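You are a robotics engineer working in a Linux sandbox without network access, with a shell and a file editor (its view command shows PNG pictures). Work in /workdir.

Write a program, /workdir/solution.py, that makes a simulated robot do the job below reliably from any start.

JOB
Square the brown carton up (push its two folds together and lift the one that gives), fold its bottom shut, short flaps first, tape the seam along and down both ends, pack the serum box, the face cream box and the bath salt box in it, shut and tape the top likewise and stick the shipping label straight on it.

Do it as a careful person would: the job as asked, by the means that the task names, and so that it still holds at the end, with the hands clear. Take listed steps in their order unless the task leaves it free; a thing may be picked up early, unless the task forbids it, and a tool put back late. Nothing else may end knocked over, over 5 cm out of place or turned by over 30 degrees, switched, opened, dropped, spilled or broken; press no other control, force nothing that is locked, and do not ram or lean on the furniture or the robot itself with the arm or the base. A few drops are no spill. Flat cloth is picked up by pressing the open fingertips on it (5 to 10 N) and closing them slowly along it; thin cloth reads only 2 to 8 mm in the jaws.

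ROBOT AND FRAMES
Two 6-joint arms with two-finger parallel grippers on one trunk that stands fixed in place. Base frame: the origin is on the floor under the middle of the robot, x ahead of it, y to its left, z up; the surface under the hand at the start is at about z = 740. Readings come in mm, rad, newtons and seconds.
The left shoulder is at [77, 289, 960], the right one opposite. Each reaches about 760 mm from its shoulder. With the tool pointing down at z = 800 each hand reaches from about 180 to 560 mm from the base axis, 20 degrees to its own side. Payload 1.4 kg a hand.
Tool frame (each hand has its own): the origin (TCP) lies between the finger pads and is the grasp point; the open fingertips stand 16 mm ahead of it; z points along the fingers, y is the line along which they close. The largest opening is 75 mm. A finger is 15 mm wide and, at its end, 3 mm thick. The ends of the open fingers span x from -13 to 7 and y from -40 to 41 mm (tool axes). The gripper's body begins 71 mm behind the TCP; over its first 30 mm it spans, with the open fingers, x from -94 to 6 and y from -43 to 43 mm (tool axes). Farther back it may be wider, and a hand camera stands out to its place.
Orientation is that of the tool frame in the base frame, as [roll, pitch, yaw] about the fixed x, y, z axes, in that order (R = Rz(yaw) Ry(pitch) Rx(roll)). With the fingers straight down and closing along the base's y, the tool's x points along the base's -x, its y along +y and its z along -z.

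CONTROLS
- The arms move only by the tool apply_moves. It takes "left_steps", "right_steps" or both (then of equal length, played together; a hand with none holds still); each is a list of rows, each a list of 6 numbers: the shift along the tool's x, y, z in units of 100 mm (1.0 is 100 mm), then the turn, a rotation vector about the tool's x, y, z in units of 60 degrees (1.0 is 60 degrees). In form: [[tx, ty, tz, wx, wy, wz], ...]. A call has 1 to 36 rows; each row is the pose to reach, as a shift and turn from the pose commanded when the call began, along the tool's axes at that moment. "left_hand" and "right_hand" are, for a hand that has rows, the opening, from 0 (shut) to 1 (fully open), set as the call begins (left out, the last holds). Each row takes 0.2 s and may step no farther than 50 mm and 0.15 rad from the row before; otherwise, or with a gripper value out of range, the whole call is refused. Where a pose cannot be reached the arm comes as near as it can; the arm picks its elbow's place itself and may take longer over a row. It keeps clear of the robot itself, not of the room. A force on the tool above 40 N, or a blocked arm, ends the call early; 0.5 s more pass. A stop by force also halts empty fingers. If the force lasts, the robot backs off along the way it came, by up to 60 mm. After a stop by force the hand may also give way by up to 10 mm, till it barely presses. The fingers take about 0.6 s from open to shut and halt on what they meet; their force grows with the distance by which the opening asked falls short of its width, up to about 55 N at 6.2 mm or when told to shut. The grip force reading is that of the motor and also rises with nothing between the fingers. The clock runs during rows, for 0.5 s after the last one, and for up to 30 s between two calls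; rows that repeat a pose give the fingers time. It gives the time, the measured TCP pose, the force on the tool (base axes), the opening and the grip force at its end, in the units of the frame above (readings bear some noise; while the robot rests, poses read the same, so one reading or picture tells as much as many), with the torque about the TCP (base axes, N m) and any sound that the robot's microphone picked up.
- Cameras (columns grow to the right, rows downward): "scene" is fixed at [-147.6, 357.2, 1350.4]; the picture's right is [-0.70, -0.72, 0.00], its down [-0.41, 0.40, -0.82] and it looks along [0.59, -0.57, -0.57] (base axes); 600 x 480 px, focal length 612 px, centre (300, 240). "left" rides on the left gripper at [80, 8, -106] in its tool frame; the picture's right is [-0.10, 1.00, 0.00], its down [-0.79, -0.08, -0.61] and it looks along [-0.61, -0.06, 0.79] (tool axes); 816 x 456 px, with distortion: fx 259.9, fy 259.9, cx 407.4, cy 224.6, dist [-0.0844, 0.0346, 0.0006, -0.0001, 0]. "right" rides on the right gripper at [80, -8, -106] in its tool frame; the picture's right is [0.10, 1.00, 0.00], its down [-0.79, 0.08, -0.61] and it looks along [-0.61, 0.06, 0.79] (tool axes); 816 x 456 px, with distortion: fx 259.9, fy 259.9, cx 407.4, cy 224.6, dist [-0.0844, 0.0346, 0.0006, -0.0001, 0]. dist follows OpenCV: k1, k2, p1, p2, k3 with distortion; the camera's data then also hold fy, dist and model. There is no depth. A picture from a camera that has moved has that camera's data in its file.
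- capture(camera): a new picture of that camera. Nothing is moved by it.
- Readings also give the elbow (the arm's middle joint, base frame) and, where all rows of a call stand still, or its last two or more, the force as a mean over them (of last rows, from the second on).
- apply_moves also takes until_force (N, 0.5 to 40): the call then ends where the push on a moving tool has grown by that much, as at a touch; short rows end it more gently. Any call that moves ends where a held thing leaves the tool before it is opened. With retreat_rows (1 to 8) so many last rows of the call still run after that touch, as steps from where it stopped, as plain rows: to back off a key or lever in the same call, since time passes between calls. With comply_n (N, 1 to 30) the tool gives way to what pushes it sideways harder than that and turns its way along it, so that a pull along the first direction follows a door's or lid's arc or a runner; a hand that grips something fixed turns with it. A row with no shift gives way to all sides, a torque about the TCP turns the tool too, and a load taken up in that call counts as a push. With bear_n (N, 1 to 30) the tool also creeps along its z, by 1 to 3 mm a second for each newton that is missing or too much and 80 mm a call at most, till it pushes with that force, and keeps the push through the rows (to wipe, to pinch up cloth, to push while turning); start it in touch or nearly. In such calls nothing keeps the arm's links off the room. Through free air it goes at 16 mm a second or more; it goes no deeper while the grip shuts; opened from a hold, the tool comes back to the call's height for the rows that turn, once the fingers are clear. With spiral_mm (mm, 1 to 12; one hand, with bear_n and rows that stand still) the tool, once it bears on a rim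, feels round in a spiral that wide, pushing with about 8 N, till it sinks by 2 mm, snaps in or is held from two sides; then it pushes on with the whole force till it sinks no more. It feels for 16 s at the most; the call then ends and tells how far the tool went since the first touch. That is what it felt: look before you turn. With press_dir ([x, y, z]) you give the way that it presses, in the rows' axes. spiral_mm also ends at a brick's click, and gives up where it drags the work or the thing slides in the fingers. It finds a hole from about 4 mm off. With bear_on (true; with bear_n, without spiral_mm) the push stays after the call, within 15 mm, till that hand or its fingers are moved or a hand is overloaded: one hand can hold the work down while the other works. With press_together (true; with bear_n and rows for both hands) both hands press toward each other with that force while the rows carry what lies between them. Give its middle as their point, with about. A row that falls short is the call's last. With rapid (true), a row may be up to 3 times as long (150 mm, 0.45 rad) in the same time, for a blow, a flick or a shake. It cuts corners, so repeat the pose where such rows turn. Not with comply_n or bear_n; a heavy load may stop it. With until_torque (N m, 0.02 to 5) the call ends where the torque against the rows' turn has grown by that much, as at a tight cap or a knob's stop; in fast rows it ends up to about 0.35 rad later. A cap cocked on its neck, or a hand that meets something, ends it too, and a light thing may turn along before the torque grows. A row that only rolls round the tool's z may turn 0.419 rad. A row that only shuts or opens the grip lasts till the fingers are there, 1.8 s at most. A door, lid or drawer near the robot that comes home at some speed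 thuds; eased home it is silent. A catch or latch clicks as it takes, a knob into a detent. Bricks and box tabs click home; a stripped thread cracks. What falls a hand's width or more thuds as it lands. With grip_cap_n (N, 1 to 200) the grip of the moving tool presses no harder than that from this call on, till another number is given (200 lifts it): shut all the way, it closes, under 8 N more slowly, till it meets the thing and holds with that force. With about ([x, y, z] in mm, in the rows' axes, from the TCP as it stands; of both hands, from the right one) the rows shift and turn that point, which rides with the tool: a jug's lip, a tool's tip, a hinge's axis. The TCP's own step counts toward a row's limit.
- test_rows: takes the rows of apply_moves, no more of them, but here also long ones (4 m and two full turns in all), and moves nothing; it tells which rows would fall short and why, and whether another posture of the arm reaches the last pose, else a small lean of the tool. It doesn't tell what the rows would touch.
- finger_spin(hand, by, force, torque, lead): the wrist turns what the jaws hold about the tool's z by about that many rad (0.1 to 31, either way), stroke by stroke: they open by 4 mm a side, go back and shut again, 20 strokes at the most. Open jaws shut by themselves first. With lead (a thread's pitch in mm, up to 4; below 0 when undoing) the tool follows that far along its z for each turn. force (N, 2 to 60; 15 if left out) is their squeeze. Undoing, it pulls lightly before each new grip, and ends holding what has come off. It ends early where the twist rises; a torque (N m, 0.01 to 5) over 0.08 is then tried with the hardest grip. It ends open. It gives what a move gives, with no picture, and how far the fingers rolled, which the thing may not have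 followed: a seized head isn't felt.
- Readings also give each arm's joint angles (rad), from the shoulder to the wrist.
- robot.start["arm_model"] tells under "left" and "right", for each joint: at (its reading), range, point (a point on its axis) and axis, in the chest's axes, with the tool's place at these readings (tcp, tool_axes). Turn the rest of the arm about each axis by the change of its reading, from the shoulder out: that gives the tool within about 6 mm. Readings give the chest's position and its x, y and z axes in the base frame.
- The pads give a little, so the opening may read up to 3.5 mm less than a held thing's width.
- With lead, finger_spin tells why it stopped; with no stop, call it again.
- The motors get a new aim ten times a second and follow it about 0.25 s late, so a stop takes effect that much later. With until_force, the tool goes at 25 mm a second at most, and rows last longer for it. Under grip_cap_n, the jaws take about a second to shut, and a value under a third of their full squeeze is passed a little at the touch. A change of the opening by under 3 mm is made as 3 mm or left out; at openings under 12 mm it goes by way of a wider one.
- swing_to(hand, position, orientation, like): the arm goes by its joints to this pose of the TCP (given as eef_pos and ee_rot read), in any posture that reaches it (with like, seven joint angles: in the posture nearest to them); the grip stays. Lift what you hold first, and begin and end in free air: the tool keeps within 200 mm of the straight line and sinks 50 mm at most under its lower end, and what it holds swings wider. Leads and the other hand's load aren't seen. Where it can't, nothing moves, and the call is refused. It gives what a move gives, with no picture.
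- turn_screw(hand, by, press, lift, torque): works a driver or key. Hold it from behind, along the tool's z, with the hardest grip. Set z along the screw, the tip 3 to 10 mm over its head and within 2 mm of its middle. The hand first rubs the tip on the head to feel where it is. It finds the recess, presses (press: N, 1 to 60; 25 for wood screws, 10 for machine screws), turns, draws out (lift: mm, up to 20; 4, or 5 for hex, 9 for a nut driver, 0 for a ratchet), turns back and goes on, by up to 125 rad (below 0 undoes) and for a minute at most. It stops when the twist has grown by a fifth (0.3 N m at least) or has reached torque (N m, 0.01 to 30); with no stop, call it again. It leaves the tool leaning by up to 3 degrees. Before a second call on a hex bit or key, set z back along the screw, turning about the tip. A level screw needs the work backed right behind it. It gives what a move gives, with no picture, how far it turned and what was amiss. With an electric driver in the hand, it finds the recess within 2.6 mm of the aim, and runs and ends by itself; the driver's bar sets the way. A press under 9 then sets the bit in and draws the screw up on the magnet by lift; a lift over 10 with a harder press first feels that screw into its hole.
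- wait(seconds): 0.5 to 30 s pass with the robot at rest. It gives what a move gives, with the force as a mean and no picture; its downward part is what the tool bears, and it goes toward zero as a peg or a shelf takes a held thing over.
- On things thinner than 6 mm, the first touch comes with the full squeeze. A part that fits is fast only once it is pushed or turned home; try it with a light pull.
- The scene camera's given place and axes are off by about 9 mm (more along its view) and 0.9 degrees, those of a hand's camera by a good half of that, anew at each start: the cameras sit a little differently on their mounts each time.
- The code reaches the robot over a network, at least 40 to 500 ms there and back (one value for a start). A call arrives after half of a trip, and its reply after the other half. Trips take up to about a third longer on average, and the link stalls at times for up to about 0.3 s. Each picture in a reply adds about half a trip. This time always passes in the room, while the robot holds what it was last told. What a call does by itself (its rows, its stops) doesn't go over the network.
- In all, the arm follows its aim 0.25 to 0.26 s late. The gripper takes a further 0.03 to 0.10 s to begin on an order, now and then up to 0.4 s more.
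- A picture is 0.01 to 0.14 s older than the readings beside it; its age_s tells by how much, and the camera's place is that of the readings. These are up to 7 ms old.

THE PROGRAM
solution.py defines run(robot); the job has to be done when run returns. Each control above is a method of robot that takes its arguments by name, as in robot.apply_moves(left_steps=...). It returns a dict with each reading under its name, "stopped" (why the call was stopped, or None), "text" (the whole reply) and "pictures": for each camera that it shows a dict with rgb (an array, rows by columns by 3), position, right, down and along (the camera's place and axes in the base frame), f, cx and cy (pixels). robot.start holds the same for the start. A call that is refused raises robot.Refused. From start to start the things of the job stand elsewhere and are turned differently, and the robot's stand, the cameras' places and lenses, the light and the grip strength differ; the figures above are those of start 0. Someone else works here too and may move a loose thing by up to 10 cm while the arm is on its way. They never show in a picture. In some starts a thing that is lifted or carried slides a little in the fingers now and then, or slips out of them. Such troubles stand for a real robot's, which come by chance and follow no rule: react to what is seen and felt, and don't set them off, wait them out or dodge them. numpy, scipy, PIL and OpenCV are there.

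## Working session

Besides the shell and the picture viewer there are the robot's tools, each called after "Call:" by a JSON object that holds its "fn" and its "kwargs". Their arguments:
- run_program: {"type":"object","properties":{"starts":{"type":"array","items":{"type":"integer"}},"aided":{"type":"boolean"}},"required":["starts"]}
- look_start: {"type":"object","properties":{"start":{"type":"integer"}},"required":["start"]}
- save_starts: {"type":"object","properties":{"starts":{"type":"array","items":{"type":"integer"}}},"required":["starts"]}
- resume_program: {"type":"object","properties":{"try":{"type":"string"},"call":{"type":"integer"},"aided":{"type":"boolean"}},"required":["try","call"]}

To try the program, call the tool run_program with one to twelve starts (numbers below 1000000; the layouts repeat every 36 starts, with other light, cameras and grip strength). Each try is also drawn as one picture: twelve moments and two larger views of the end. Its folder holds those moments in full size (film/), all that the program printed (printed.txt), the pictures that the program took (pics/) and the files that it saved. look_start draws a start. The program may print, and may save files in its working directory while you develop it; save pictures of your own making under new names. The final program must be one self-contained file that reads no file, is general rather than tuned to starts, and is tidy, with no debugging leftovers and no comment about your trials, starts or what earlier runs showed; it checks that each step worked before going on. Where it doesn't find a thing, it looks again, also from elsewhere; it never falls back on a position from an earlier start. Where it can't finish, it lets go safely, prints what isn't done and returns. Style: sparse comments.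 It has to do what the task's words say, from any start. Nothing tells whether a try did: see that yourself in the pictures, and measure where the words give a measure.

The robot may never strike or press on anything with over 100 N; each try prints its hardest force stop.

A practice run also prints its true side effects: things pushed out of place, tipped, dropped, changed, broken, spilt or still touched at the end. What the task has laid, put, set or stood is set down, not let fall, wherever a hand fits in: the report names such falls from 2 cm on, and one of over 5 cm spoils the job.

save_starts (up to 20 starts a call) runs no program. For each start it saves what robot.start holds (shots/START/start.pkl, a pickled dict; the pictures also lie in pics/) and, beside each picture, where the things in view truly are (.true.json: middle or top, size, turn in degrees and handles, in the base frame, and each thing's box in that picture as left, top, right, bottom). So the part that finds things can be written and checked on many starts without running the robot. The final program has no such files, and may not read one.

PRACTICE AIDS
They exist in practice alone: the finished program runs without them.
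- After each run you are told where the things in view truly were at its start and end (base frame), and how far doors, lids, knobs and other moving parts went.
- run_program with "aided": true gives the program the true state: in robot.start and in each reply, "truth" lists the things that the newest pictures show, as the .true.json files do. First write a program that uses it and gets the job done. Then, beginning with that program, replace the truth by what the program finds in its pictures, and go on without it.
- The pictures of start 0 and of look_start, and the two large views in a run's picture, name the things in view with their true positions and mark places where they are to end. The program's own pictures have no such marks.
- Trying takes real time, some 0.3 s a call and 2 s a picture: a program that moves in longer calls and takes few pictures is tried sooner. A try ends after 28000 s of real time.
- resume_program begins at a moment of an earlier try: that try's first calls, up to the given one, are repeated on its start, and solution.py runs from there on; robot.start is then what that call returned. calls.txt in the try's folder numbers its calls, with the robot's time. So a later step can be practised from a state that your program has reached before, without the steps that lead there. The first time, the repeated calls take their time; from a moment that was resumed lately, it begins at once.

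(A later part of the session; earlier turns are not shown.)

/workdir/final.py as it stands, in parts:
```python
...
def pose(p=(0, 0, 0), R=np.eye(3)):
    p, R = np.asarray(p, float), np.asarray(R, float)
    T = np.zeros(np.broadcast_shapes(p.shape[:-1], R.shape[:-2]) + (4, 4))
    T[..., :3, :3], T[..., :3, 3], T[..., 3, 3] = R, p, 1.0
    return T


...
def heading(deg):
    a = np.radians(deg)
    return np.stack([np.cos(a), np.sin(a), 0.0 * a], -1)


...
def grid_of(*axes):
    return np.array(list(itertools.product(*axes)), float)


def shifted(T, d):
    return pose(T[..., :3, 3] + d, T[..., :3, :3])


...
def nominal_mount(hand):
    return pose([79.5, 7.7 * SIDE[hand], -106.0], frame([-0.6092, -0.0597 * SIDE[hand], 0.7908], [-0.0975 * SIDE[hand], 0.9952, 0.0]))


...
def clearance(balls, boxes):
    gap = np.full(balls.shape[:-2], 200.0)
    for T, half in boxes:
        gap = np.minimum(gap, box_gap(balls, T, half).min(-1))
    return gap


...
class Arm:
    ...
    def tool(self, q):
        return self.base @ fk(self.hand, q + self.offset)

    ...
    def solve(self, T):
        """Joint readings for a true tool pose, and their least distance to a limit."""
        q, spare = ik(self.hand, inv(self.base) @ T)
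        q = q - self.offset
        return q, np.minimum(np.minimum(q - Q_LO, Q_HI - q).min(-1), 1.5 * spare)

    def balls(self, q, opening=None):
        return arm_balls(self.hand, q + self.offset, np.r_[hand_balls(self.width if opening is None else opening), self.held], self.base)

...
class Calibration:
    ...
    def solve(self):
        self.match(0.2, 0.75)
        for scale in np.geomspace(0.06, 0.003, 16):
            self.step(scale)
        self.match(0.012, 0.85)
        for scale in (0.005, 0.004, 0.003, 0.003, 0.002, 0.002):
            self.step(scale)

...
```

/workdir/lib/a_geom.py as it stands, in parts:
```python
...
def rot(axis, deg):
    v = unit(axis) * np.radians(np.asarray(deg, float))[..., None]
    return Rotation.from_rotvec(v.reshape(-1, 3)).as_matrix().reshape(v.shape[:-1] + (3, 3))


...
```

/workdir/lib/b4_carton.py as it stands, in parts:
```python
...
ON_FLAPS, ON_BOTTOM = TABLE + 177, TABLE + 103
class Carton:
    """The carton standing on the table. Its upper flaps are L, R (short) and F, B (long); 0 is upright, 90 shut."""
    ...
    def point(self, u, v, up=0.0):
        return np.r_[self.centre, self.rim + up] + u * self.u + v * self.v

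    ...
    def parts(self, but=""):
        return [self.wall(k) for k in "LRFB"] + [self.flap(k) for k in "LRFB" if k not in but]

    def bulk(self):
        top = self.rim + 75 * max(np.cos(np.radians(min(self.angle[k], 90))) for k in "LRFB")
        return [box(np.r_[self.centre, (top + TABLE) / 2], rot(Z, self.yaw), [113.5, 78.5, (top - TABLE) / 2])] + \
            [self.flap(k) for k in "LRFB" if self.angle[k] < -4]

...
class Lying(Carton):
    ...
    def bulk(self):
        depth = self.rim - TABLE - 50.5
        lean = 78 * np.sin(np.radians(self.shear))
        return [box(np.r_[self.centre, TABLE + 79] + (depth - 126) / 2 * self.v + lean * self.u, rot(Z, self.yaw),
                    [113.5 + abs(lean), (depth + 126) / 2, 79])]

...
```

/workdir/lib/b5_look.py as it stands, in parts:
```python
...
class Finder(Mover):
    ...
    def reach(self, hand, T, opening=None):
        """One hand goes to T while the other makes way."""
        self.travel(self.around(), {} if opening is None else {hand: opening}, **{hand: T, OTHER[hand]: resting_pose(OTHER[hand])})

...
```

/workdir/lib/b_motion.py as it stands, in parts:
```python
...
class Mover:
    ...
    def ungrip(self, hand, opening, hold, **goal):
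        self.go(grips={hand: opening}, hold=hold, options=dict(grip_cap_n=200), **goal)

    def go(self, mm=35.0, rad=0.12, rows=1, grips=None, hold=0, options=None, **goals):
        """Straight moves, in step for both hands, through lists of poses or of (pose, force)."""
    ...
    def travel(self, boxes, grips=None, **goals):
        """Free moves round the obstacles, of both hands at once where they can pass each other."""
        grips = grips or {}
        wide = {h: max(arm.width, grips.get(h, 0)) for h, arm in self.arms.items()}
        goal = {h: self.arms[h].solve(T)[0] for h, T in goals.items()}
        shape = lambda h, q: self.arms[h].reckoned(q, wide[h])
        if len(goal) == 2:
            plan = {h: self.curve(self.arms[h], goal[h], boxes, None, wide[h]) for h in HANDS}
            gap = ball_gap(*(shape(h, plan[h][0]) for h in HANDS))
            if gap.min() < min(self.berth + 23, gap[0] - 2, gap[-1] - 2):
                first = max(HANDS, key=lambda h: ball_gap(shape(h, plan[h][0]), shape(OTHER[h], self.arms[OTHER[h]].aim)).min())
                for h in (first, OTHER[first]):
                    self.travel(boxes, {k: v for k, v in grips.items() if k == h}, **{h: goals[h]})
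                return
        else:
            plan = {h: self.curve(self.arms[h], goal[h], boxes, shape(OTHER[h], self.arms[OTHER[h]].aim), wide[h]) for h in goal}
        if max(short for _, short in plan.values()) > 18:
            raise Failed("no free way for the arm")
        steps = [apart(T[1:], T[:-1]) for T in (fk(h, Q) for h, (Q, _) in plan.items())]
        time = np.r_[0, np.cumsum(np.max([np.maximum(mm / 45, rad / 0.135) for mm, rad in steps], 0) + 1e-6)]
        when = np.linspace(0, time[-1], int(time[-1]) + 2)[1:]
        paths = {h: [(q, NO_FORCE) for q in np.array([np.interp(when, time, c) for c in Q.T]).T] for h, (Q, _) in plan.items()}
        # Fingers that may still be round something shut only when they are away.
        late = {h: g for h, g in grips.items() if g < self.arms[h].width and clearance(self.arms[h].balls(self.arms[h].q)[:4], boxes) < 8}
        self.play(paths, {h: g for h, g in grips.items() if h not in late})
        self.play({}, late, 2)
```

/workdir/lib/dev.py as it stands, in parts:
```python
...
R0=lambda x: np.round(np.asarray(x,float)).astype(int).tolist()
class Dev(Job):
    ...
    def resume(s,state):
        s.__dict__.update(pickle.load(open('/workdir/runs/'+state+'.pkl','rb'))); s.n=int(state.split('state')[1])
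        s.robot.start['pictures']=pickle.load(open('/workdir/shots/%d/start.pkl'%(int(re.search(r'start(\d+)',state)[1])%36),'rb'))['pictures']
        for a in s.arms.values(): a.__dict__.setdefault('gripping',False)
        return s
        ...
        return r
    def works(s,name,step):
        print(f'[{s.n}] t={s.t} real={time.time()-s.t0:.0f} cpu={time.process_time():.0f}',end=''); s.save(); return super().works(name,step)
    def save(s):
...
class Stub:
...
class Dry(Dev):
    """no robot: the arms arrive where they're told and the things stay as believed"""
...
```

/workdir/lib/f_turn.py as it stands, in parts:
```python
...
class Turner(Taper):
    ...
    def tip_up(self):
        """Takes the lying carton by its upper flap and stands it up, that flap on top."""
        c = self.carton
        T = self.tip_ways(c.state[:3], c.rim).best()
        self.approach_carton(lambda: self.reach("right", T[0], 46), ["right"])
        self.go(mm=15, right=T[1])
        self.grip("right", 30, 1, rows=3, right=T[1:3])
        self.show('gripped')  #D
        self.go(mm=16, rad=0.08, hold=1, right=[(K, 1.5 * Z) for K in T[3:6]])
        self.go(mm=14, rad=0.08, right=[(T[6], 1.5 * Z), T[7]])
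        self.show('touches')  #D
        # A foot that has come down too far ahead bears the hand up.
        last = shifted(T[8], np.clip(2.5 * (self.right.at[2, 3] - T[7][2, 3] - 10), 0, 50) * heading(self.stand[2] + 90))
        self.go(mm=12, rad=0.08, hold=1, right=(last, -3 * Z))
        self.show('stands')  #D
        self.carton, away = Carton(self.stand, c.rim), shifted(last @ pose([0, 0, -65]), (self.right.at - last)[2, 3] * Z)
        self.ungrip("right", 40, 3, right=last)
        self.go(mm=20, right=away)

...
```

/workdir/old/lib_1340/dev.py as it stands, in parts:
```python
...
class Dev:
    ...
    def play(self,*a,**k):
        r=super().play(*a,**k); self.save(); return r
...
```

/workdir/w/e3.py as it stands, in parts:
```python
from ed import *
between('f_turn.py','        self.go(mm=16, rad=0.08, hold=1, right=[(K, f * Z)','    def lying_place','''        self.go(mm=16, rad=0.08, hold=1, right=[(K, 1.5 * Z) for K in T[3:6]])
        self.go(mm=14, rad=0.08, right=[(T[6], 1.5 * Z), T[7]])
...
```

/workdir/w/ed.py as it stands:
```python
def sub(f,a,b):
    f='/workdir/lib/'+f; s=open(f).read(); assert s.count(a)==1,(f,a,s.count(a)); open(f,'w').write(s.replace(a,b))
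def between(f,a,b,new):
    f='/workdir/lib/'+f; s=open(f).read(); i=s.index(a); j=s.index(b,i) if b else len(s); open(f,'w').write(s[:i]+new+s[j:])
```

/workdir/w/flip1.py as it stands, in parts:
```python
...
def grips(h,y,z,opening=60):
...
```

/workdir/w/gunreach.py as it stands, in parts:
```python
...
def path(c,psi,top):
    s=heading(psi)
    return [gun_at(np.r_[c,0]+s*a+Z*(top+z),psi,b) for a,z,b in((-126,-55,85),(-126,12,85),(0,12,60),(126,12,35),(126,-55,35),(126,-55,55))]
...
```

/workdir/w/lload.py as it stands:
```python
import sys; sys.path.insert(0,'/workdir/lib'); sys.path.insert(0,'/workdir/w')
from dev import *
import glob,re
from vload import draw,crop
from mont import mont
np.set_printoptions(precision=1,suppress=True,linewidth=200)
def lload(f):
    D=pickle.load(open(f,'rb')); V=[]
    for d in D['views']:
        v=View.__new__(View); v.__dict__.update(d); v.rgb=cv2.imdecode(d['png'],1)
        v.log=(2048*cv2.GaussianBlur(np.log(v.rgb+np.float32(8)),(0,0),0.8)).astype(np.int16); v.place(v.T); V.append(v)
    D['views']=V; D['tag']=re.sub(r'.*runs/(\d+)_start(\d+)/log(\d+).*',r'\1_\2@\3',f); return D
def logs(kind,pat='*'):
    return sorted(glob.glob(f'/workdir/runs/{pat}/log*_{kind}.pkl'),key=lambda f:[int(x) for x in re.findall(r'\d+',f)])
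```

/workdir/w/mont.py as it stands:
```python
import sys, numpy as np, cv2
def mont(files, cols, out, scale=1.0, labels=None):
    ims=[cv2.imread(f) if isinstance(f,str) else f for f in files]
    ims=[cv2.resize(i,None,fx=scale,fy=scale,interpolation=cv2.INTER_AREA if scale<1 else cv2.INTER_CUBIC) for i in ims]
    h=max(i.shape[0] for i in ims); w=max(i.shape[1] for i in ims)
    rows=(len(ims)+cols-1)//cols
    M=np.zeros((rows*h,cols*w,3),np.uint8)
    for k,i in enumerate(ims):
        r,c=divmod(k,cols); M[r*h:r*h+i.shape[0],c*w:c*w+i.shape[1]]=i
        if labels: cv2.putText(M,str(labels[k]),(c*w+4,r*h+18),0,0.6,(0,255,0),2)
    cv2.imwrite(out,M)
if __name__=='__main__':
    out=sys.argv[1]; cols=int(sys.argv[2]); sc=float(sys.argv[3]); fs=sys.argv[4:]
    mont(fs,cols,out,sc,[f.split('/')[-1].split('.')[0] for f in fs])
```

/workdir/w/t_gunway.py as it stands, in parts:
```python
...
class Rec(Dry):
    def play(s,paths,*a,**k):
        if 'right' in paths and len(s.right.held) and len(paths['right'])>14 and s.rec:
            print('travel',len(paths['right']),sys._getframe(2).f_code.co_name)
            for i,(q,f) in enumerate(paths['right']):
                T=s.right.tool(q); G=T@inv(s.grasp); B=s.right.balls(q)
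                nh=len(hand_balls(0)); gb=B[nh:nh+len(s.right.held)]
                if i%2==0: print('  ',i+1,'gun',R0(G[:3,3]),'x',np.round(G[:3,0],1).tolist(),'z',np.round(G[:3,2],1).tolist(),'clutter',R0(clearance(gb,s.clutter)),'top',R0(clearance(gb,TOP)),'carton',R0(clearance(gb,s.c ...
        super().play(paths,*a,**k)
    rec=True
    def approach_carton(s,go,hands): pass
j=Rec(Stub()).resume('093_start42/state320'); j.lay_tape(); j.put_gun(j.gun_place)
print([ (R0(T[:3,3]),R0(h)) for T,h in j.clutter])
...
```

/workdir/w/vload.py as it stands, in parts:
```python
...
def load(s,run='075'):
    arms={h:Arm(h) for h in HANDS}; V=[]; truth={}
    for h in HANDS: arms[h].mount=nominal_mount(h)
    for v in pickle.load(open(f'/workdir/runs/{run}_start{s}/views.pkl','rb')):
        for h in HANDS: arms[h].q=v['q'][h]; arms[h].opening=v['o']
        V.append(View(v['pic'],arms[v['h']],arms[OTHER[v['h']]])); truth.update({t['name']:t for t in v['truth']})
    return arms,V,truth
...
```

Call:
{"fn": "resume_program", "kwargs": {"try": "108_start170", "call": 204, "aided": true}}

```text
start 170: the program ran to its end; ended at 481 s after 9 calls; force stops 0; side effects: none; picture: runs/109_start170/film.png
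truly, at the start (base frame, mm): brown carton middle [494.0, -244.0, 742.0], turned -115.0 degrees; serum box middle [356.0, 18.0, 759.0], turned -82.0 degrees; brown carton inside top [454.0, -225.0, 818.0], turned -115.0 degrees; face cream box middle [460.0, 133.0, 760.0], turned -89.0 degrees; bath salt box middle [448.0, -8.0, 756.0], turned -114.0 degrees; shipping label middle [639.0, -12.0, 815.0], turned -82.0 degrees; brown carton back bottom flap middle [350.0, -342.0, 751.0], turned to 0.0 degrees (shut 90.0, open 0.0); brown carton right bottom flap middle [339.0, -376.0, 744.0], turned to -0.0 degrees (shut 90.0, open 0.0); brown carton back wall middle [431.0, -380.0, 751.0], turned to 178.0 degrees (shut 90.0, open 0.0); brown carton front bottom flap middle [414.0, -207.0, 742.0], turned to 0.0 degrees (shut 90.0, open 0.0); brown carton left bottom flap middle [432.0, -176.0, 748.0], turned to 0.0 degrees (shut 90.0, open 0.0); brown carton left wall middle [509.0, -213.0, 748.0], turned to 2.0 degrees (shut 90.0, open 0.0); brown carton back top flap middle [511.0, -418.0, 751.0], turned to 0.0 degrees (shut 90.0, open 0.0); brown carton front top flap middle [575.0, -282.0, 742.0], turned to 0.0 degrees (shut 90.0, open 0.0); brown carton left top flap middle [586.0, -249.0, 748.0], turned to 0.0 degrees (shut 90.0, open 0.0); red tape gun middle [549.0, -557.0, 769.0], turned 13.0 degrees
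truly, at the end (base frame, mm): brown carton middle [523.0, -164.0, 792.0], turned -44.0 degrees; serum box middle [353.0, 48.0, 759.0], turned 32.0 degrees; brown carton inside top [469.0, -219.0, 748.0], turned -44.0 degrees; face cream box middle [460.0, 133.0, 760.0], turned -89.0 degrees; bath salt box middle [320.0, 118.0, 756.0], turned -148.0 degrees; shipping label middle [639.0, -12.0, 815.0], turned -82.0 degrees; brown carton front top flap middle [522.0, -165.0, 881.0], turned to 1.1 degrees (shut 90.0, open 0.0); brown carton right top flap middle [552.0, -299.0, 877.0], turned to -0.0 degrees (shut 90.0, open 0.0); brown carton back top flap middle [421.0, -278.0, 881.0], turned to 0.9 degrees (shut 90.0, open 0.0); brown carton left top flap middle [391.0, -144.0, 877.0], turned to 1.1 degrees (shut 90.0, open 0.0); brown carton right wall middle [552.0, -299.0, 792.0], turned to 87.6 degrees (shut 90.0, open 0.0); brown carton front bottom flap middle [496.0, -192.0, 742.0], turned to 90.3 degrees (shut 90.0, open 0.0); brown carton back wall middle [420.0, -279.0, 792.0], turned to 92.4 degrees (shut 90.0, open 0.0); brown carton right bottom flap middle [524.0, -274.0, 746.0], turned to 90.0 degrees (shut 90.0, open 0.0); brown carton left wall middle [391.0, -144.0, 792.0], turned to 87.6 degrees (shut 90.0, open 0.0); brown carton back bottom flap middle [447.0, -251.0, 742.0], turned to 90.3 degrees (shut 90.0, open 0.0)
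truly, parts that move: brown carton back bottom flap turns from 90 (shut) to 0 (open) degrees: 0 at the start, -29 to 90.3 on the way, 90.3 at the end; brown carton right bottom flap turns from 90 (shut) to 0 (open) degrees: -0 at the start, -0 to 164.5 on the way, 90 at the end; brown carton back wall turns from 90 (shut) to 0 (open) degrees: 178 at the start, 45 to 178 on the way, 92.4 at the end; brown carton front bottom flap turns from 90 (shut) to 0 (open) degrees: 0 at the start, -11.9 to 90.3 on the way, 90.3 at the end; brown carton left bottom flap turns from 90 (shut) to 0 (open) degrees: 0 at the start, 0 to 159.8 on the way, 90 at the end; brown carton left wall turns from 90 (shut) to 0 (open) degrees: 2 at the start, 2 to 135 on the way, 87.6 at the end; brown carton back top flap turns from 90 (shut) to 0 (open) degrees: 0 at the start, 0 to 1.4 on the way, 0.9 at the end; brown carton front top flap turns from 90 (shut) to 0 (open) degrees: 0 at the start, -16.2 to 10.4 on the way, 1.1 at the end
stands [539.5, -179.7, 909.9] [2.862, -0.154, 2.398] 2.9 [-15.9, -2.2, 1.5] [0.082, 0.998, 0.0, 0.684, 1.351, 1.272, 0.862]
   brown carton {'centre': [526.0, -159.0, 792.0], 'yaw': -43.0, 'tilt': 90}
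   brown carton front top flap {'centre': [522.0, -164.0, 881.0], 'axis': [0.73, -0.69, 0.0], 'pivot': [527.0, -159.0, 843.0], 'now': 10.4}
   brown carton right top flap {'centre': [557.0, -293.0, 877.0], 'axis': [-0.66, -0.75, 0.0], 'pivot': [557.0, -293.0, 839.0], 'now': -0.0}
   brown carton back top flap {'centre': [426.0, -274.0, 881.0], 'axis': [-0.73, 0.69, 0.0], 'pivot': [425.0, -274.0, 843.0], 'now': 0.9}
   brown carton left top flap {'centre': [395.0, -140.0, 877.0], 'axis': [0.66, 0.75, 0.0], 'pivot': [395.0, -140.0, 839.0], 'now': 1.1}
open [540.9, -180.1, 913.3] [2.852, -0.152, 2.398] 39.8 [-5.2, -0.4, -2.2] [0.079, 0.997, 0.0, 0.679, 1.351, 1.267, 0.862]
   brown carton {'centre': [523.0, -163.0, 792.0], 'yaw': -44.0, 'tilt': 90}
   brown carton front top flap {'centre': [522.0, -164.0, 881.0], 'axis': [0.72, -0.69, 0.0], 'pivot': [523.0, -163.0, 843.0], 'now': 1.1}
   brown carton right top flap {'centre': [553.0, -298.0, 877.0], 'axis': [-0.66, -0.75, 0.0], 'pivot': [553.0, -298.0, 839.0], 'now': -0.0}
   brown carton back top flap {'centre': [421.0, -278.0, 881.0], 'axis': [-0.72, 0.69, 0.0], 'pivot': [421.0, -278.0, 843.0], 'now': 0.9}
   brown carton left top flap {'centre': [392.0, -144.0, 877.0], 'axis': [0.66, 0.75, 0.0], 'pivot': [391.0, -143.0, 839.0], 'now': 1.1}
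away [545.3, -200.3, 953.4] [2.791, -0.084, 2.401] 39.8 [-10.6, -0.2, -4.8] [0.038, 0.916, 0.0, 0.667, 1.365, 1.267, 0.824]
   brown carton {'centre': [523.0, -164.0, 792.0], 'yaw': -44.0, 'tilt': 90}
   brown carton front top flap {'centre': [522.0, -165.0, 881.0], 'axis': [0.72, -0.69, 0.0], 'pivot': [523.0, -164.0, 843.0], 'now': 1.1}
   brown carton right top flap {'centre': [552.0, -299.0, 877.0], 'axis': [-0.66, -0.75, 0.0], 'pivot': [552.0, -299.0, 839.0], 'now': -0.0}
   brown carton back top flap {'centre': [421.0, -278.0, 881.0], 'axis': [-0.72, 0.69, 0.0], 'pivot': [420.0, -279.0, 843.0], 'now': 0.9}
   brown carton left top flap {'centre': [391.0, -144.0, 877.0], 'axis': [0.66, 0.75, 0.0], 'pivot': [391.0, -144.0, 839.0], 'now': 1.1}
```

```bash
cd /workdir; sed -n '/^class Arm/,/^class Ways/p' lib/b_motion.py | sed -n 1,75p; sed -n '/def sight/,/def spot/p' lib/b5_look.py; cat runs/108_start170/pics/243_right.json | tr -d ' \n' | cut -c1-400
```

```text
class Arm:
    """One arm: its calibration, what it was told, and what it holds."""

    def __init__(self, hand):
        self.hand = hand
        self.base, self.offset, self.mount = np.eye(4), np.zeros(6), nominal_mount(hand)
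        self.q = self.read = self.command = self.aim = None
        self.opening = self.width = 75.0
        self.push, self.play, self.gripping = NO_FORCE, np.zeros(6), False
        self.wood = np.zeros(3, np.float32)
        self.release()

    def hold(self, balls, weight=0.0, centre=NO_FORCE, lever=NO_FORCE):
        self.held, self.weight, self.centre, self.lever = balls, weight, centre, lever

    def release(self):
        self.hold(np.zeros((0, 4)))

    def tool(self, q):
        return self.base @ fk(self.hand, q + self.offset)

    @property
    def at(self):
        return self.tool(self.q)

    @property
    def goal(self):
        return self.tool(self.aim)

    def solve(self, T):
        """Joint readings for a true tool pose, and their least distance to a limit."""
        q, spare = ik(self.hand, inv(self.base) @ T)
        q = q - self.offset
        return q, np.minimum(np.minimum(q - Q_LO, Q_HI - q).min(-1), 1.5 * spare)

    def balls(self, q, opening=None):
        return arm_balls(self.hand, q + self.offset, np.r_[hand_balls(self.width if opening is None else opening), self.held], self.base)

    def reckoned(self, q, opening):
        """The spheres without the calibration; by these the robot judges whether the arm would meet itself."""
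        return arm_balls(self.hand, q, np.r_[hand_balls(opening), self.held])

    def lag(self, q, force):
        """How far the soft joints give under a force of the tool and the weight that it carries."""
        points, axes, T = links(self.hand, q)
        levers = lambda p: np.cross(axes, ((T[..., :3, 3] + spun(T, p))[..., None, :] - points) / 1000)
        return (dot(levers(self.lever), force[..., None, :]) + self.weight * levers(self.centre)[..., 2]) / STIFFNESS

    def bearable(self, T, force):
        """The force, lessened so that the wrist does not give far enough to count as blocked."""
        q = self.solve(T)[0]
        turn = apart(fk(self.hand, q), fk(self.hand, q + self.lag(q, force)))[1]
        return force * (0.27 / np.maximum(turn, 0.27))[..., None]

    def told(self, T, force):
        """The reckoned spheres round the bare arm when it is commanded to press."""
        q = self.solve(T)[0]
        return arm_balls(self.hand, np.clip(q + self.lag(q, force), Q_LO, Q_HI), hand_balls(26.0))

    def order(self, q, force):
        self.play = np.clip(self.play + 1.5 * (q - self.aim), -STICTION, STICTION)
        self.aim, self.push = q, force
        return fk(self.hand, np.clip(q + self.play + self.lag(q, force), Q_LO + .01, Q_HI - .01))

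    def exerted(self):  #D
        idle = self.lag(self.q, NO_FORCE)  #D
        J = np.array([self.lag(self.q, e) - idle for e in np.eye(3)]).T  #D
        return np.linalg.lstsq(J, ik(self.hand, self.command)[0] - self.q - self.play - idle, rcond=None)[0]  #D


class Ways:
    def sight(self, points, hands=HANDS, rise=62.0, swings=(0, 0)):
        """Pictures of the points from above, each hand's from a side that is swung round from its own."""
        goals = {h: resting_pose(h) for h in HANDS}
        try:
            for h in hands:
                other = self.arms[OTHER[h]]
                goals[h] = self.viewpoint(h, points, other.reckoned(other.solve(goals[other.hand])[0], 0.0), rise, swings[HANDS.index(h)])
            self.travel(self.around(), dict.fromkeys(hands, 0), **goals)
        except Failed as why:
            if isinstance(why, Stopped) or len(hands) == 1:
                raise
            return self.sight(points, ["left" if points[:, 1].mean() > -100 else "right"], rise, swings)
        return self.look(*hands)

    def spot(self, name, views, span, turn=180):
{"position":[286.2,-337.5,1167.9],"right":[0.6156,-0.7146,0.3321],"down":[-0.6981,-0.6901,-0.1908],"along":[0.3655,-0.1144,-0.9237],"f":259.9,"cx":407.4,"cy":224.6,"fy":259.9,"dist":[-0.0844,0.0346,0.0006,-0.0001,0],"model":"radial","age_s":0.071}
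```

```bash
cd /workdir/w; cat > t_170.py <<'E'
from lload import *
import json
j=Dry(Stub()).resume('107_start50/state0') if 0 else Dry(Stub())
D=json.load(open('/workdir/runs/108_start170/pics/243_right.json'))
C=pose(D['position'],np.c_[D['right'],D['down'],D['along']]); T=C@inv(nominal_mount('right'))
U,_,V=np.linalg.svd(T[:3,:3]); T[:3,:3]=U@V
print('goal',T[:3,3],T[:3,2]*10)
a=j.right; a.width=40
S=pose([539.5,-179.7,909.9],Rotation.from_euler('xyz',[2.862,-0.154,2.398]).as_matrix())
away=S@pose([0,0,-65]); print('away',away[:3,3],a.solve(away))
c=Carton(np.array([472,-221,-44.]),ON_BOTTOM)
q0,q1=a.solve(away)[0],a.solve(T)[0]; np.set_printoptions(precision=2); print(q0,q1)
for s in np.linspace(0,.5,11):
    q=q0+s*(q1-q0); K=a.tool(q); tip=put(K,TIP)-c.point(0,0)
    print(round(s,2),R0([tip@c.u,tip@c.v,tip[2]]),R0(clearance(a.balls(q,40),c.bulk())),R0(clearance(a.balls(q,40),c.parts())),R0(clearance(a.balls(q,0),c.parts())))
E
python t_170.py; sed -n '/def things/,/def viewpoint/p' ../lib/b5_look.py | head -40; grep -n "def bulk" -A8 ../lib/b4_carton.py
```

```text
goal [ 335.9 -351.4 1045.6] [ 7.2  3.3 -6.1]
away [ 534.4 -199.4  971.6] (array([0. , 1.1, 0.2, 1.7, 1.3, 0.8]), np.float64(-0.16809404423707575))
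[0.04 1.1  0.24 1.7  1.27 0.82] [-0.75 -0.44  2.32  0.81  0.75  1.82]
0.0 [22, 59, 110] 28 41 38
0.05 [33, 51, 125] 42 55 54
0.1 [43, 42, 139] 56 71 71
0.15 [51, 32, 152] 68 87 87
0.2 [58, 20, 164] 80 100 103
0.25 [63, 8, 176] 91 108 111
0.3 [67, -5, 186] 101 113 119
0.35 [70, -18, 196] 110 117 127
0.4 [71, -32, 204] 118 121 132
0.45 [70, -46, 211] 125 125 135
0.5 [69, -61, 216] 130 130 138
    def things(self, *but):
        return self.clutter + [outline(name, p) for name, p in self.places.items() if name not in but]

    def room(self, *but):
        return TOP + self.things(*but)

    def around(self, *but):
        return self.room(*but) + (self.carton.bulk() if self.carton else [])

    def reach(self, hand, T, opening=None):
        """One hand goes to T while the other makes way."""
        self.travel(self.around(), {} if opening is None else {hand: opening}, **{hand: T, OTHER[hand]: resting_pose(OTHER[hand])})

    def look(self, *hands):
        return [View(self.call("capture", camera=h)["pictures"][h], self.arms[h], self.arms[OTHER[h]]) for h in hands]

    def survey(self):
        """Looks the table over with both hands, calibrates the arms on these pictures and finds the things."""
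        views = [View(self.robot.start["pictures"][h], self.arms[h], self.arms[OTHER[h]]) for h in HANDS]
        for q in SURVEY:
            self.travel(UNSEEN, **{h: fk(h, q) for h in HANDS})
            views += self.look(*HANDS)
        calibration = Calibration(views)
        calibration.solve()
        calibration.apply()
        balance(views)
        found = {name: find(views, name, [450, -150, 0], (260, 560), 180) for name in SHAPES}
        cloud = calibration.apply(levelling(views, {name: f[0] for name, f in found.items() if name != "label" and f[1] > 0.25}))
        found = {name: find(views, name, f[0], 15, 5) for name, f in found.items()}
        self.places = {name: f[0] for name, f in found.items()}
        self.edge, side = table_edges(views)
        self.clutter = clutter(views, cloud, self.things(), self.edge) + [box([500, side - 100, 900], np.eye(3), [800, 100, 700])]
        self.surveyed(found, views)  #D
        for name, (_, *marks) in found.items():
            if not is_sure(name, *marks):
                self.locate(name)

    def viewpoint(self, hand, points, other, rise, swing):
77:    def bulk(self):
78-        top = self.rim + 75 * max(np.cos(np.radians(min(self.angle[k], 90))) for k in "LRFB")
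79-        return [box(np.r_[self.centre, (top + TABLE) / 2], rot(Z, self.yaw), [113.5, 78.5, (top - TABLE) / 2])] + \
80-            [self.flap(k) for k in "LRFB" if self.angle[k] < -4]
81-
82-    def flap_edges(self, name, angle):
83-        at, out, half = self.hinge(name)
84-        d, n = self.flap_axes(name, angle)
85-        a, b = (at + 0.5 * n + s * (half - 2) * np.cross(Z, out) for s in (-1, 1))
--
134:    def bulk(self):
135-        depth = self.rim - TABLE - 50.5
136-        lean = 78 * np.sin(np.radians(self.shear))
137-        return [box(np.r_[self.centre, TABLE + 79] + (depth - 126) / 2 * self.v + lean * self.u, rot(Z, self.yaw),
138-                    [113.5 + abs(lean), (depth + 126) / 2, 79])]
139-
140-    def model(self, p):
141-        laid = pose(78.5 * heading(90 - p[3])[[0, 2, 1]], rot(X, 90)) @ pose([0, 0, 50.5 - self.rim])
142-        return carried(placed(p) @ laid, *super().model(np.r_[0, 0, 0, p[3:]]))
```

```bash
cd /workdir; cat > solution.py <<'E'
import sys; sys.path.insert(0,'/workdir/lib')
from dev import *
def run(robot):
    def tell(tag,r,cams=('scene','right')):
        print(tag,r['right_eef_pos'],r['right_ee_rot'],r['right_opening'],r['right_contact_force'],r['right_joint angles'])
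        T={}
        for c in cams: T.update({t['name']:t for t in robot.capture(camera=c).get('truth',[])})
        for k,t in T.items():
            if k=='brown carton' or 'front top flap' in k: print('  ',k,{a:b for a,b in t.items() if a in('centre','yaw','tilt','now','pivot')})
    print(robot.start['text'][:1500])
    tell('away',robot.start,('scene','left','right'))
E
```

```text
(no output)
```

Call:
{"fn": "resume_program", "kwargs": {"try": "108_start170", "call": 206, "aided": true}}

```text
start 170: the program ran to its end; ended at 480 s after 3 calls; force stops 0; side effects: none; picture: runs/110_start170/film.png
truly, at the start (base frame, mm): brown carton middle [494.0, -244.0, 742.0], turned -115.0 degrees; serum box middle [356.0, 18.0, 759.0], turned -82.0 degrees; brown carton inside top [454.0, -225.0, 818.0], turned -115.0 degrees; face cream box middle [460.0, 133.0, 760.0], turned -89.0 degrees; bath salt box middle [448.0, -8.0, 756.0], turned -114.0 degrees; shipping label middle [639.0, -12.0, 815.0], turned -82.0 degrees; brown carton back bottom flap middle [350.0, -342.0, 751.0], turned to 0.0 degrees (shut 90.0, open 0.0); brown carton right bottom flap middle [339.0, -376.0, 744.0], turned to -0.0 degrees (shut 90.0, open 0.0); brown carton back wall middle [431.0, -380.0, 751.0], turned to 178.0 degrees (shut 90.0, open 0.0); brown carton front bottom flap middle [414.0, -207.0, 742.0], turned to 0.0 degrees (shut 90.0, open 0.0); brown carton left bottom flap middle [432.0, -176.0, 748.0], turned to 0.0 degrees (shut 90.0, open 0.0); brown carton left wall middle [509.0, -213.0, 748.0], turned to 2.0 degrees (shut 90.0, open 0.0); brown carton back top flap middle [511.0, -418.0, 751.0], turned to 0.0 degrees (shut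 90.0, open 0.0); brown carton front top flap middle [575.0, -282.0, 742.0], turned to 0.0 degrees (shut 90.0, open 0.0); brown carton left top flap middle [586.0, -249.0, 748.0], turned to 0.0 degrees (shut 90.0, open 0.0); red tape gun middle [549.0, -557.0, 769.0], turned 13.0 degrees
truly, at the end (base frame, mm): brown carton middle [538.0, -163.0, 792.0], turned -45.0 degrees; serum box middle [353.0, 48.0, 759.0], turned 32.0 degrees; brown carton inside top [484.0, -217.0, 748.0], turned -45.0 degrees; face cream box middle [460.0, 133.0, 760.0], turned -89.0 degrees; bath salt box middle [320.0, 118.0, 756.0], turned -148.0 degrees; shipping label middle [639.0, -12.0, 815.0], turned -82.0 degrees; brown carton front top flap middle [538.0, -163.0, 881.0], turned to 0.3 degrees (shut 90.0, open 0.0); brown carton right top flap middle [566.0, -298.0, 877.0], turned to -0.0 degrees (shut 90.0, open 0.0); brown carton right wall middle [566.0, -298.0, 792.0], turned to 87.6 degrees (shut 90.0, open 0.0); brown carton back top flap middle [435.0, -276.0, 881.0], turned to 0.9 degrees (shut 90.0, open 0.0); brown carton front bottom flap middle [511.0, -190.0, 742.0], turned to 90.3 degrees (shut 90.0, open 0.0); brown carton right bottom flap middle [537.0, -272.0, 746.0], turned to 90.0 degrees (shut 90.0, open 0.0); brown carton left top flap middle [407.0, -141.0, 877.0], turned to 1.1 degrees (shut 90.0, open 0.0); brown carton back wall middle [434.0, -276.0, 792.0], turned to 92.4 degrees (shut 90.0, open 0.0); brown carton back bottom flap middle [461.0, -249.0, 742.0], turned to 90.3 degrees (shut 90.0, open 0.0); brown carton left wall middle [407.0, -141.0, 792.0], turned to 87.6 degrees (shut 90.0, open 0.0)
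truly, parts that move: brown carton back bottom flap turns from 90 (shut) to 0 (open) degrees: 0 at the start, 0 to 90.3 on the way, 90.3 at the end; brown carton right bottom flap turns from 90 (shut) to 0 (open) degrees: -0 at the start, -0 to 90 on the way, 90 at the end; brown carton back wall turns from 90 (shut) to 0 (open) degrees: 178 at the start, 92.4 to 178 on the way, 92.4 at the end; brown carton front bottom flap turns from 90 (shut) to 0 (open) degrees: 0 at the start, 0 to 90.3 on the way, 90.3 at the end; brown carton left bottom flap turns from 90 (shut) to 0 (open) degrees: 0 at the start, 0 to 90 on the way, 90 at the end; brown carton left wall turns from 90 (shut) to 0 (open) degrees: 2 at the start, 2 to 87.6 on the way, 87.6 at the end; brown carton back top flap turns from 90 (shut) to 0 (open) degrees: 0 at the start, 0 to 0.9 on the way, 0.9 at the end; brown carton front top flap turns from 90 (shut) to 0 (open) degrees: 0 at the start, 0 to 10.4 on the way, 0.3 at the end
t: 478.8
left_eef_pos: [293.8, 385.4, 977.7]
left_ee_rot: [-3.135, 0.164, -3.112]
left_contact_force: [2.2, 0.7, 1.6]
left_wrist_torque: [-0.01, 0.06, 0.08]
left_opening: 0.0
left_gripper_force: 40.6
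left_joint angles: [-0.335, -0.072, 0.0, 1.887, 1.171, 1.515, -0.302]
left_elbow: [60.9, 299.9, 1223.3]
right_eef_pos: [605.6, -195.7, 968.0]
right_ee_rot: [2.632, 0.096, 2.405]
right_contact_force: [-29.5, -0.2, -15.4]
right_wrist_torque: [0.07, -1.12, -0.05]
right_opening: 39.8
right_gripper_force: 0.2
right_joint angles: [0.047, 1.033, 0.0, 0.417, 1.258, 1.281, 0.824]
right_elbow: [306.8, -288.0, 1095.0]
right joints allow a turn about the tool's z of: [1.222, 0.0]
chest position: [-0.1, -0.0, 960.0]
chest axes: [[1.0, 0.0, 0.0], [0.0, 1.0, 0.0], [0.0, 0.0, 1.0]]
away [605.6, -195.7, 968.0] [2.632, 0.096, 2.405] 39.8 [-29.5, -0.2, -15.4] [0.047, 1.033, 0.0, 0.417, 1.258, 1.281, 0.824]
   brown carton {'centre': [538.0, -163.0, 792.0], 'yaw': -45.0, 'tilt': 90}
   brown carton front top flap {'centre': [538.0, -163.0, 881.0], 'pivot': [538.0, -163.0, 843.0], 'now': 0.3}
```

```bash
cd /workdir/w; python - <<'E'
from ed import *
sub('dev.py',"    def works(s,name,step):\n        print(f'[{s.n}]","""    def play(s,paths,*a,**k):
        for h,p in paths.items():
            if p:
                Q=np.array([q for q,_ in p]); over=np.maximum(Q-Q_HI,Q_LO-Q); over[:,2]=np.maximum(over[:,2],0.42-Q[:,2]); i,m=np.unravel_index(over.argmax(),over.shape)
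                if over.max()>0.0:
                    f=sys._getframe(1); names=[]
                    while f and len(names)<3: names.append(f'{f.f_code.co_name}:{f.f_lineno}'); f=f.f_back
                    print('    LIMIT',h[0],'q%d'%(m+1),round(float(over.max()),2),f'{i+1}/{len(Q)}',*names,flush=True)
        return super().play(paths,*a,**k)
    def works(s,name,step):
        print(f'[{s.n}]""")
E
cd ..; (for k in 0 1 3 4 6 9; do python lib/dev.py $k; done > w/dryA.txt 2>&1 &  for k in 11 17 22 23 30 32; do python lib/dev.py $k; done > w/dryB.txt 2>&1; wait); grep -h LIMIT w/dryA.txt w/dryB.txt | awk '{k=$2" "$3" "$6" "$7" "$8; n[k]++; if($4>m[k])m[k]=$4} END{for(k in n)print n[k],m[k],k}' | sort -k5
```

```text
2 0.01 r q4 go:290 fold_short:133 short:172
1 0.01 l q3 go:290 lay_tape:243 act:286
1  r q4 go:290 tip_up:91 persist:183
```

```bash
cd /workdir/w; python - <<'E'
from ed import *
sub('b_motion.py',"""        # Fingers that may still be round something shut only when they are away.
        late = {h: g for h, g in grips.items() if g < self.arms[h].width and clearance(self.arms[h].balls(self.arms[h].q)[:4], boxes) < 8}
        self.play(paths, {h: g for h, g in grips.items() if h not in late})
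        self.play({}, late, 2)
""","""        # Fingers shut only when they are well away from everything.
        shutting, gap = [h for h, g in grips.items() if g < self.arms[h].width - 5], np.full(len(when), 50.0)
        for h in shutting:
            Q = np.array([self.arms[h].aim] + [q for q, _ in paths[h][:-1]] if h in paths else [self.arms[h].aim])
            gap = np.minimum(gap, clearance(self.arms[h].balls(Q, 0.0)[:, :4], boxes))
        away = int(np.argmax([gap[i:i + 4].min() for i in range(len(gap))]))
        if away:
            self.play({h: p[:away] for h, p in paths.items()}, {h: g for h, g in grips.items() if h not in shutting})
        self.play({h: p[away:] for h, p in paths.items()}, grips, max(3 + away - len(when), 0) if shutting else 0)
""")
sub('b_motion.py',"""    def balls(self, q, opening=None):""","""    def eased(self, T):
        \"\"\"The pose, leaned as little as it takes to bring it within reach.\"\"\"
        side, lean = grid_of(range(0, 360, 45), range(0, 25, 6)).T
        leaned = pose(T[:3, 3], rot(heading(side), lean) @ T[:3, :3])
        return leaned[np.argmax(np.minimum(self.solve(leaned)[1], 0.12) - 0.001 * lean)]

    def balls(self, q, opening=None):""")
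sub('f_turn.py',"""        self.carton, away = Carton(self.stand, c.rim), shifted(last @ pose([0, 0, -65]), (self.right.at - last)[2, 3] * Z)
        self.ungrip("right", 40, 3, right=last)
        self.go(mm=20, right=away)""","""        self.carton, away = Carton(self.stand, c.rim), shifted(last, (68 + (self.right.at - last)[2, 3]) * Z)
        self.ungrip("right", 40, 3, right=last)
        self.go(mm=20, right=self.right.eased(away))""")
E
grep -n "self.go(" ../lib/c_flaps.py ../lib/h_square.py ../lib/i_label.py | cut -c1-190
```

```text
../lib/c_flaps.py:38:        self.go(mm=15, **{h: T[1] for h, T in paths.items()})
../lib/c_flaps.py:40:        self.go(mm=10, rad=0.06, hold=1, **{h: [shifted(T[1], 4 * Z), shifted(T[2], 4 * Z), *T[2:-1]] for h, T in paths.items()})
../lib/c_flaps.py:43:        self.go(hold=2, grips=dict.fromkeys(paths, 30), options=dict(grip_cap_n=200))
../lib/c_flaps.py:44:        self.go(mm=22, **{h: T[-1] for h, T in paths.items()})
../lib/c_flaps.py:88:        self.go(mm=15, left=L[1], right=R[1])
../lib/c_flaps.py:91:        self.go(mm=10, rad=0.06, rows=2, left=list(zip(L[2:], -push)), right=list(zip(R[3:-1], push)))
../lib/c_flaps.py:95:        self.go(mm=22, left=L[0], right=R[-1])
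../lib/c_flaps.py:121:        self.go(mm=12, **{h: k[:-1] for h, k in keys.items()})
../lib/c_flaps.py:126:            self.go(mm=12, **{h: [k[-1], (k[-1][0], -2 * Z)] for h, k in keys.items()})
../lib/c_flaps.py:128:            self.go(grips=dict.fromkeys(HANDS, 17), hold=5, options=dict(grip_cap_n=200))
../lib/c_flaps.py:132:                self.go(grips=dict.fromkeys(HANDS, 75), hold=2)
../lib/c_flaps.py:133:        self.go(**{FOLDER[k]: [T[-3], shifted(T[1], 40 * Z)] for k, T in paths.items()})
../lib/c_flaps.py:149:        self.go(mm=15, left=T[0])
../lib/c_flaps.py:152:        self.go(mm=12, rad=0.1, left=[(T[0], -6 * Z)] + [(K, self.left.bearable(K, -CREASING_PUSH * Z)) for K in T[1:]])
../lib/c_flaps.py:155:        self.go(mm=12, left=[(T[-2], -5 * Z), (T[-3], -2 * Z)])
../lib/c_flaps.py:158:        self.go(mm=20, left=T[-3] @ pose([0, 0, -50]))
../lib/h_square.py:101:        self.go(mm=12, rows=3, **{h: [T[0], (T[0], -6 * Z)] for h, T in paths.items()})
../lib/h_square.py:103:        self.go(mm=14, hold=2, **{h: [(K, pull[h] - 6 * Z) for K in T[1:-1]] + [(T[-1], -6 * Z)] for h, T in paths.items()})
../lib/h_square.py:109:            self.go(rows=3, hold=1, **{h: (shifted(self.arms[h].goal, 0.8 * d), -6 * Z) for h, d in behind.items()})
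../lib/h_square.py:112:        self.go(rows=2, **{h: [self.arms[h].at, shifted(T[-1], 45 * Z)] for h, T in paths.items()})
../lib/h_square.py:142:        self.go(rows=2, left=[backing(8), backing(13)], right=[shove(8, 8), shove(13, 18)])
../lib/h_square.py:145:            self.go(mm=20, left=[backing(force) for force, _ in steps] + [backing(7), backing(7)],
../lib/h_square.py:153:            self.go(rows=3, left=backing(13), right=shove(13, 18))
../lib/h_square.py:154:        self.go(rows=2, left=[backing(5)], right=[shove(5, 0), fold])
../lib/h_square.py:174:        self.go(mm=14, left=shifted(back, 8 * Z - 22 * u), right=shifted(near["right"], -27 * flat * Z))
../lib/h_square.py:175:        self.go(mm=4, left=[shifted(back, -22 * u), (shifted(back, -22 * u), -4 * Z)], right=shifted(near["right"], -35 * flat * Z))
../lib/h_square.py:177:            self.go(rows=4, hold=1, left=(back, 4 * u - 5 * Z), right=(lifted(0), -5 * u))
../lib/h_square.py:183:            self.go(left=(back, 2 * u - 4 * Z), right=[(lifted(a), self.raising(a, u, 3)) for a in (55, 70, 85, 99)] +
../lib/h_square.py:185:        self.go(rows=2, grips=dict(right=75), left=(back, 2 * u - 4 * Z), right=[over(), shifted(over(), -OVER[2] * Z)])
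../lib/h_square.py:188:        self.go(mm=20, right=[(astride(a), self.raising(a, u, 2.5)) for a in np.arange(max(first - 8, 14), 75, 12)] + [k for k in keys[:3]])
../lib/h_square.py:190:        self.go(left=[shifted(back, 10 * Z - 10 * u), shifted(back, 70 * Z - 55 * u), shifted(back, 150 * Z - 130 * u)])
../lib/h_square.py:191:        self.go(mm=14, right=keys[3:-1])
../lib/h_square.py:192:        self.go(mm=5, hold=1, right=keys[-1])
../lib/h_square.py:196:        self.go(mm=20, right=[(T, 0.6 * force) for T, force in keys[-2:2:-1]] + [astride(97), shifted(astride(92), 20 * u + 55 * Z)])
../lib/i_label.py:42:            self.go(mm=12, hold=1, left=[peel()[0], peel()[1]])
../lib/i_label.py:45:            self.go(mm=8, left=list(peel()[2:]))
../lib/i_label.py:46:            self.go(left=shifted(self.left.goal, 50 * Z))
../lib/i_label.py:50:            self.go(mm=8, hold=1, left=list(lay[1:4]))
../lib/i_label.py:55:        self.go(mm=10, rows=3, right=[press, (press, -8 * Z)])
../lib/i_label.py:56:        self.go(grips=dict(left=14), hold=2)
../lib/i_label.py:57:        self.go(mm=8, left=list(lay[4:]))
../lib/i_label.py:59:        self.go(rows=2, right=[press, shifted(press, 40 * Z)])
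../lib/i_label.py:77:            self.go(mm=12, rows=2, **{hand: [shifted(T, 18 * Z), T, (T, -7 * Z), (T, -7 * Z), T, shifted(T, 18 * Z)]})
```

```bash
cd /workdir; for s in 168 174 177 173; do echo == $s; grep -n -E "swing_to" runs/108_start$s/calls.txt | awk '{printf "%s@%s ",$1,$2}'; echo; done; python - <<'E'
import glob,re
for s in (168,):
    print(s,[re.sub(r'.*/|\.png','',f) for f in sorted(glob.glob(f'/workdir/runs/108_start{s}/pics/*.png'))])
E
```

```text
== 168
283:283@701.5 284:284@702.5 
== 174
58:58@150.6 59:59@151.5 
== 177
251:251@569.4 252:252@570.2 290:290@647.2 291:291@648.1 306:306@679.3 307:307@680.2 339:339@754.2 340:340@755.0 
== 173
101:101@234.5 102:102@235.2 242:242@525.8 243:243@526.6 289:289@611.8 290:290@612.6 332:332@698.5 333:333@699.2 336:336@702.8 337:337@703.5 
168 ['000_left', '000_right', '000_scene', '002_left', '003_right', '006_left', '007_right', '009_left', '010_right', '013_left', '014_right', '018_left', '019_right', '021_left', '022_right', '025_left', '026_right', '029_left', '030_right', '032_left', '033_right', '036_right', '047_right', '050_left', '051_right', '059_left', '060_right', '062_left', '063_right', '082_left', '083_right', '086_right', '097_left', '098_right', '101_left', '102_right', '113_left', '114_right', '117_left', '118_right', '127_left', '128_right', '130_left', '141_left', '142_right', '144_left', '154_left', '155_right', '158_right', '163_left', '166_left', '193_right', '195_left', '196_right', '198_left', '199_right', '206_left', '207_right', '209_right', '219_left', '220_right', '223_left', '224_right', '234_left', '235_right', '239_left', '240_right', '247_left', '248_right', '251_right', '261_right', '272_left', '273_right', '275_left', '286_right', '297_left', '298_right', '300_right', '311_left',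 '312_right', '315_left', '316_right', '325_left', '326_right', '329_left', '338_left', '339_right', '342_left', '352_left', '353_right', '355_right', '360_left', '364_left', '381_left', '382_right', '385_right', '390_left', '393_left', '411_left', '412_right', '414_right', '419_left', '422_left', '447_right', '449_left', '450_right', '453_left', '466_left', '467_right', '473_right', '483_right']
```

```bash
cd /workdir; cd runs/108_start168/pics; python /workdir/w/mont.py /workdir/w/a.png 3 0.66 352_left.png 360_left.png 364_left.png 381_left.png 390_left.png 393_left.png 411_left.png 419_left.png 422_left.png 449_left.png 450_right.png 466_left.png; sed -n '312,400p' ../calls.txt | awk '{printf "%s@%s%s ",$1,$2,($4=="capture"?"c":"")}'
```

```text
312@773.8c 313@774.1c 314@781.1 315@781.3c 316@783.3 317@785.0 318@786.9 319@791.4 320@791.6c 321@794.0 322@795.3 323@795.6c 324@802.1 325@803.0 326@805.0 327@806.4 328@809.5 329@812.1 330@813.4 331@815.3 332@817.1 333@818.9 334@825.4 335@827.5 336@828.8 337@830.3 338@831.5 339@835.8 340@836.0c 341@836.4c 342@842.2 343@842.5c 344@844.4 345@846.3 346@848.1 347@852.6 348@852.8c 349@855.1 350@856.5 351@856.7c 352@863.1 353@864.1 354@866.0 355@867.4 356@870.7 357@873.2 358@874.6 359@876.2 360@877.9 361@879.6 362@885.9 363@888.0 364@889.1 365@890.6 366@892.0 367@896.1 368@896.4c 369@896.7c 370@902.7 371@902.9c 372@904.8 373@906.5 374@908.3 375@912.8 376@913.1c 377@915.4 378@916.7 379@916.9c 380@923.7 381@924.6 382@926.5 383@927.9 384@931.0 385@933.7 386@935.6 387@937.5 388@938.9 389@940.3 390@942.6 391@944.8 392@947.4 393@951.5 394@953.4 395@955.0 396@960.0 397@961.7 398@968.6 399@970.8 400@971.9 
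```

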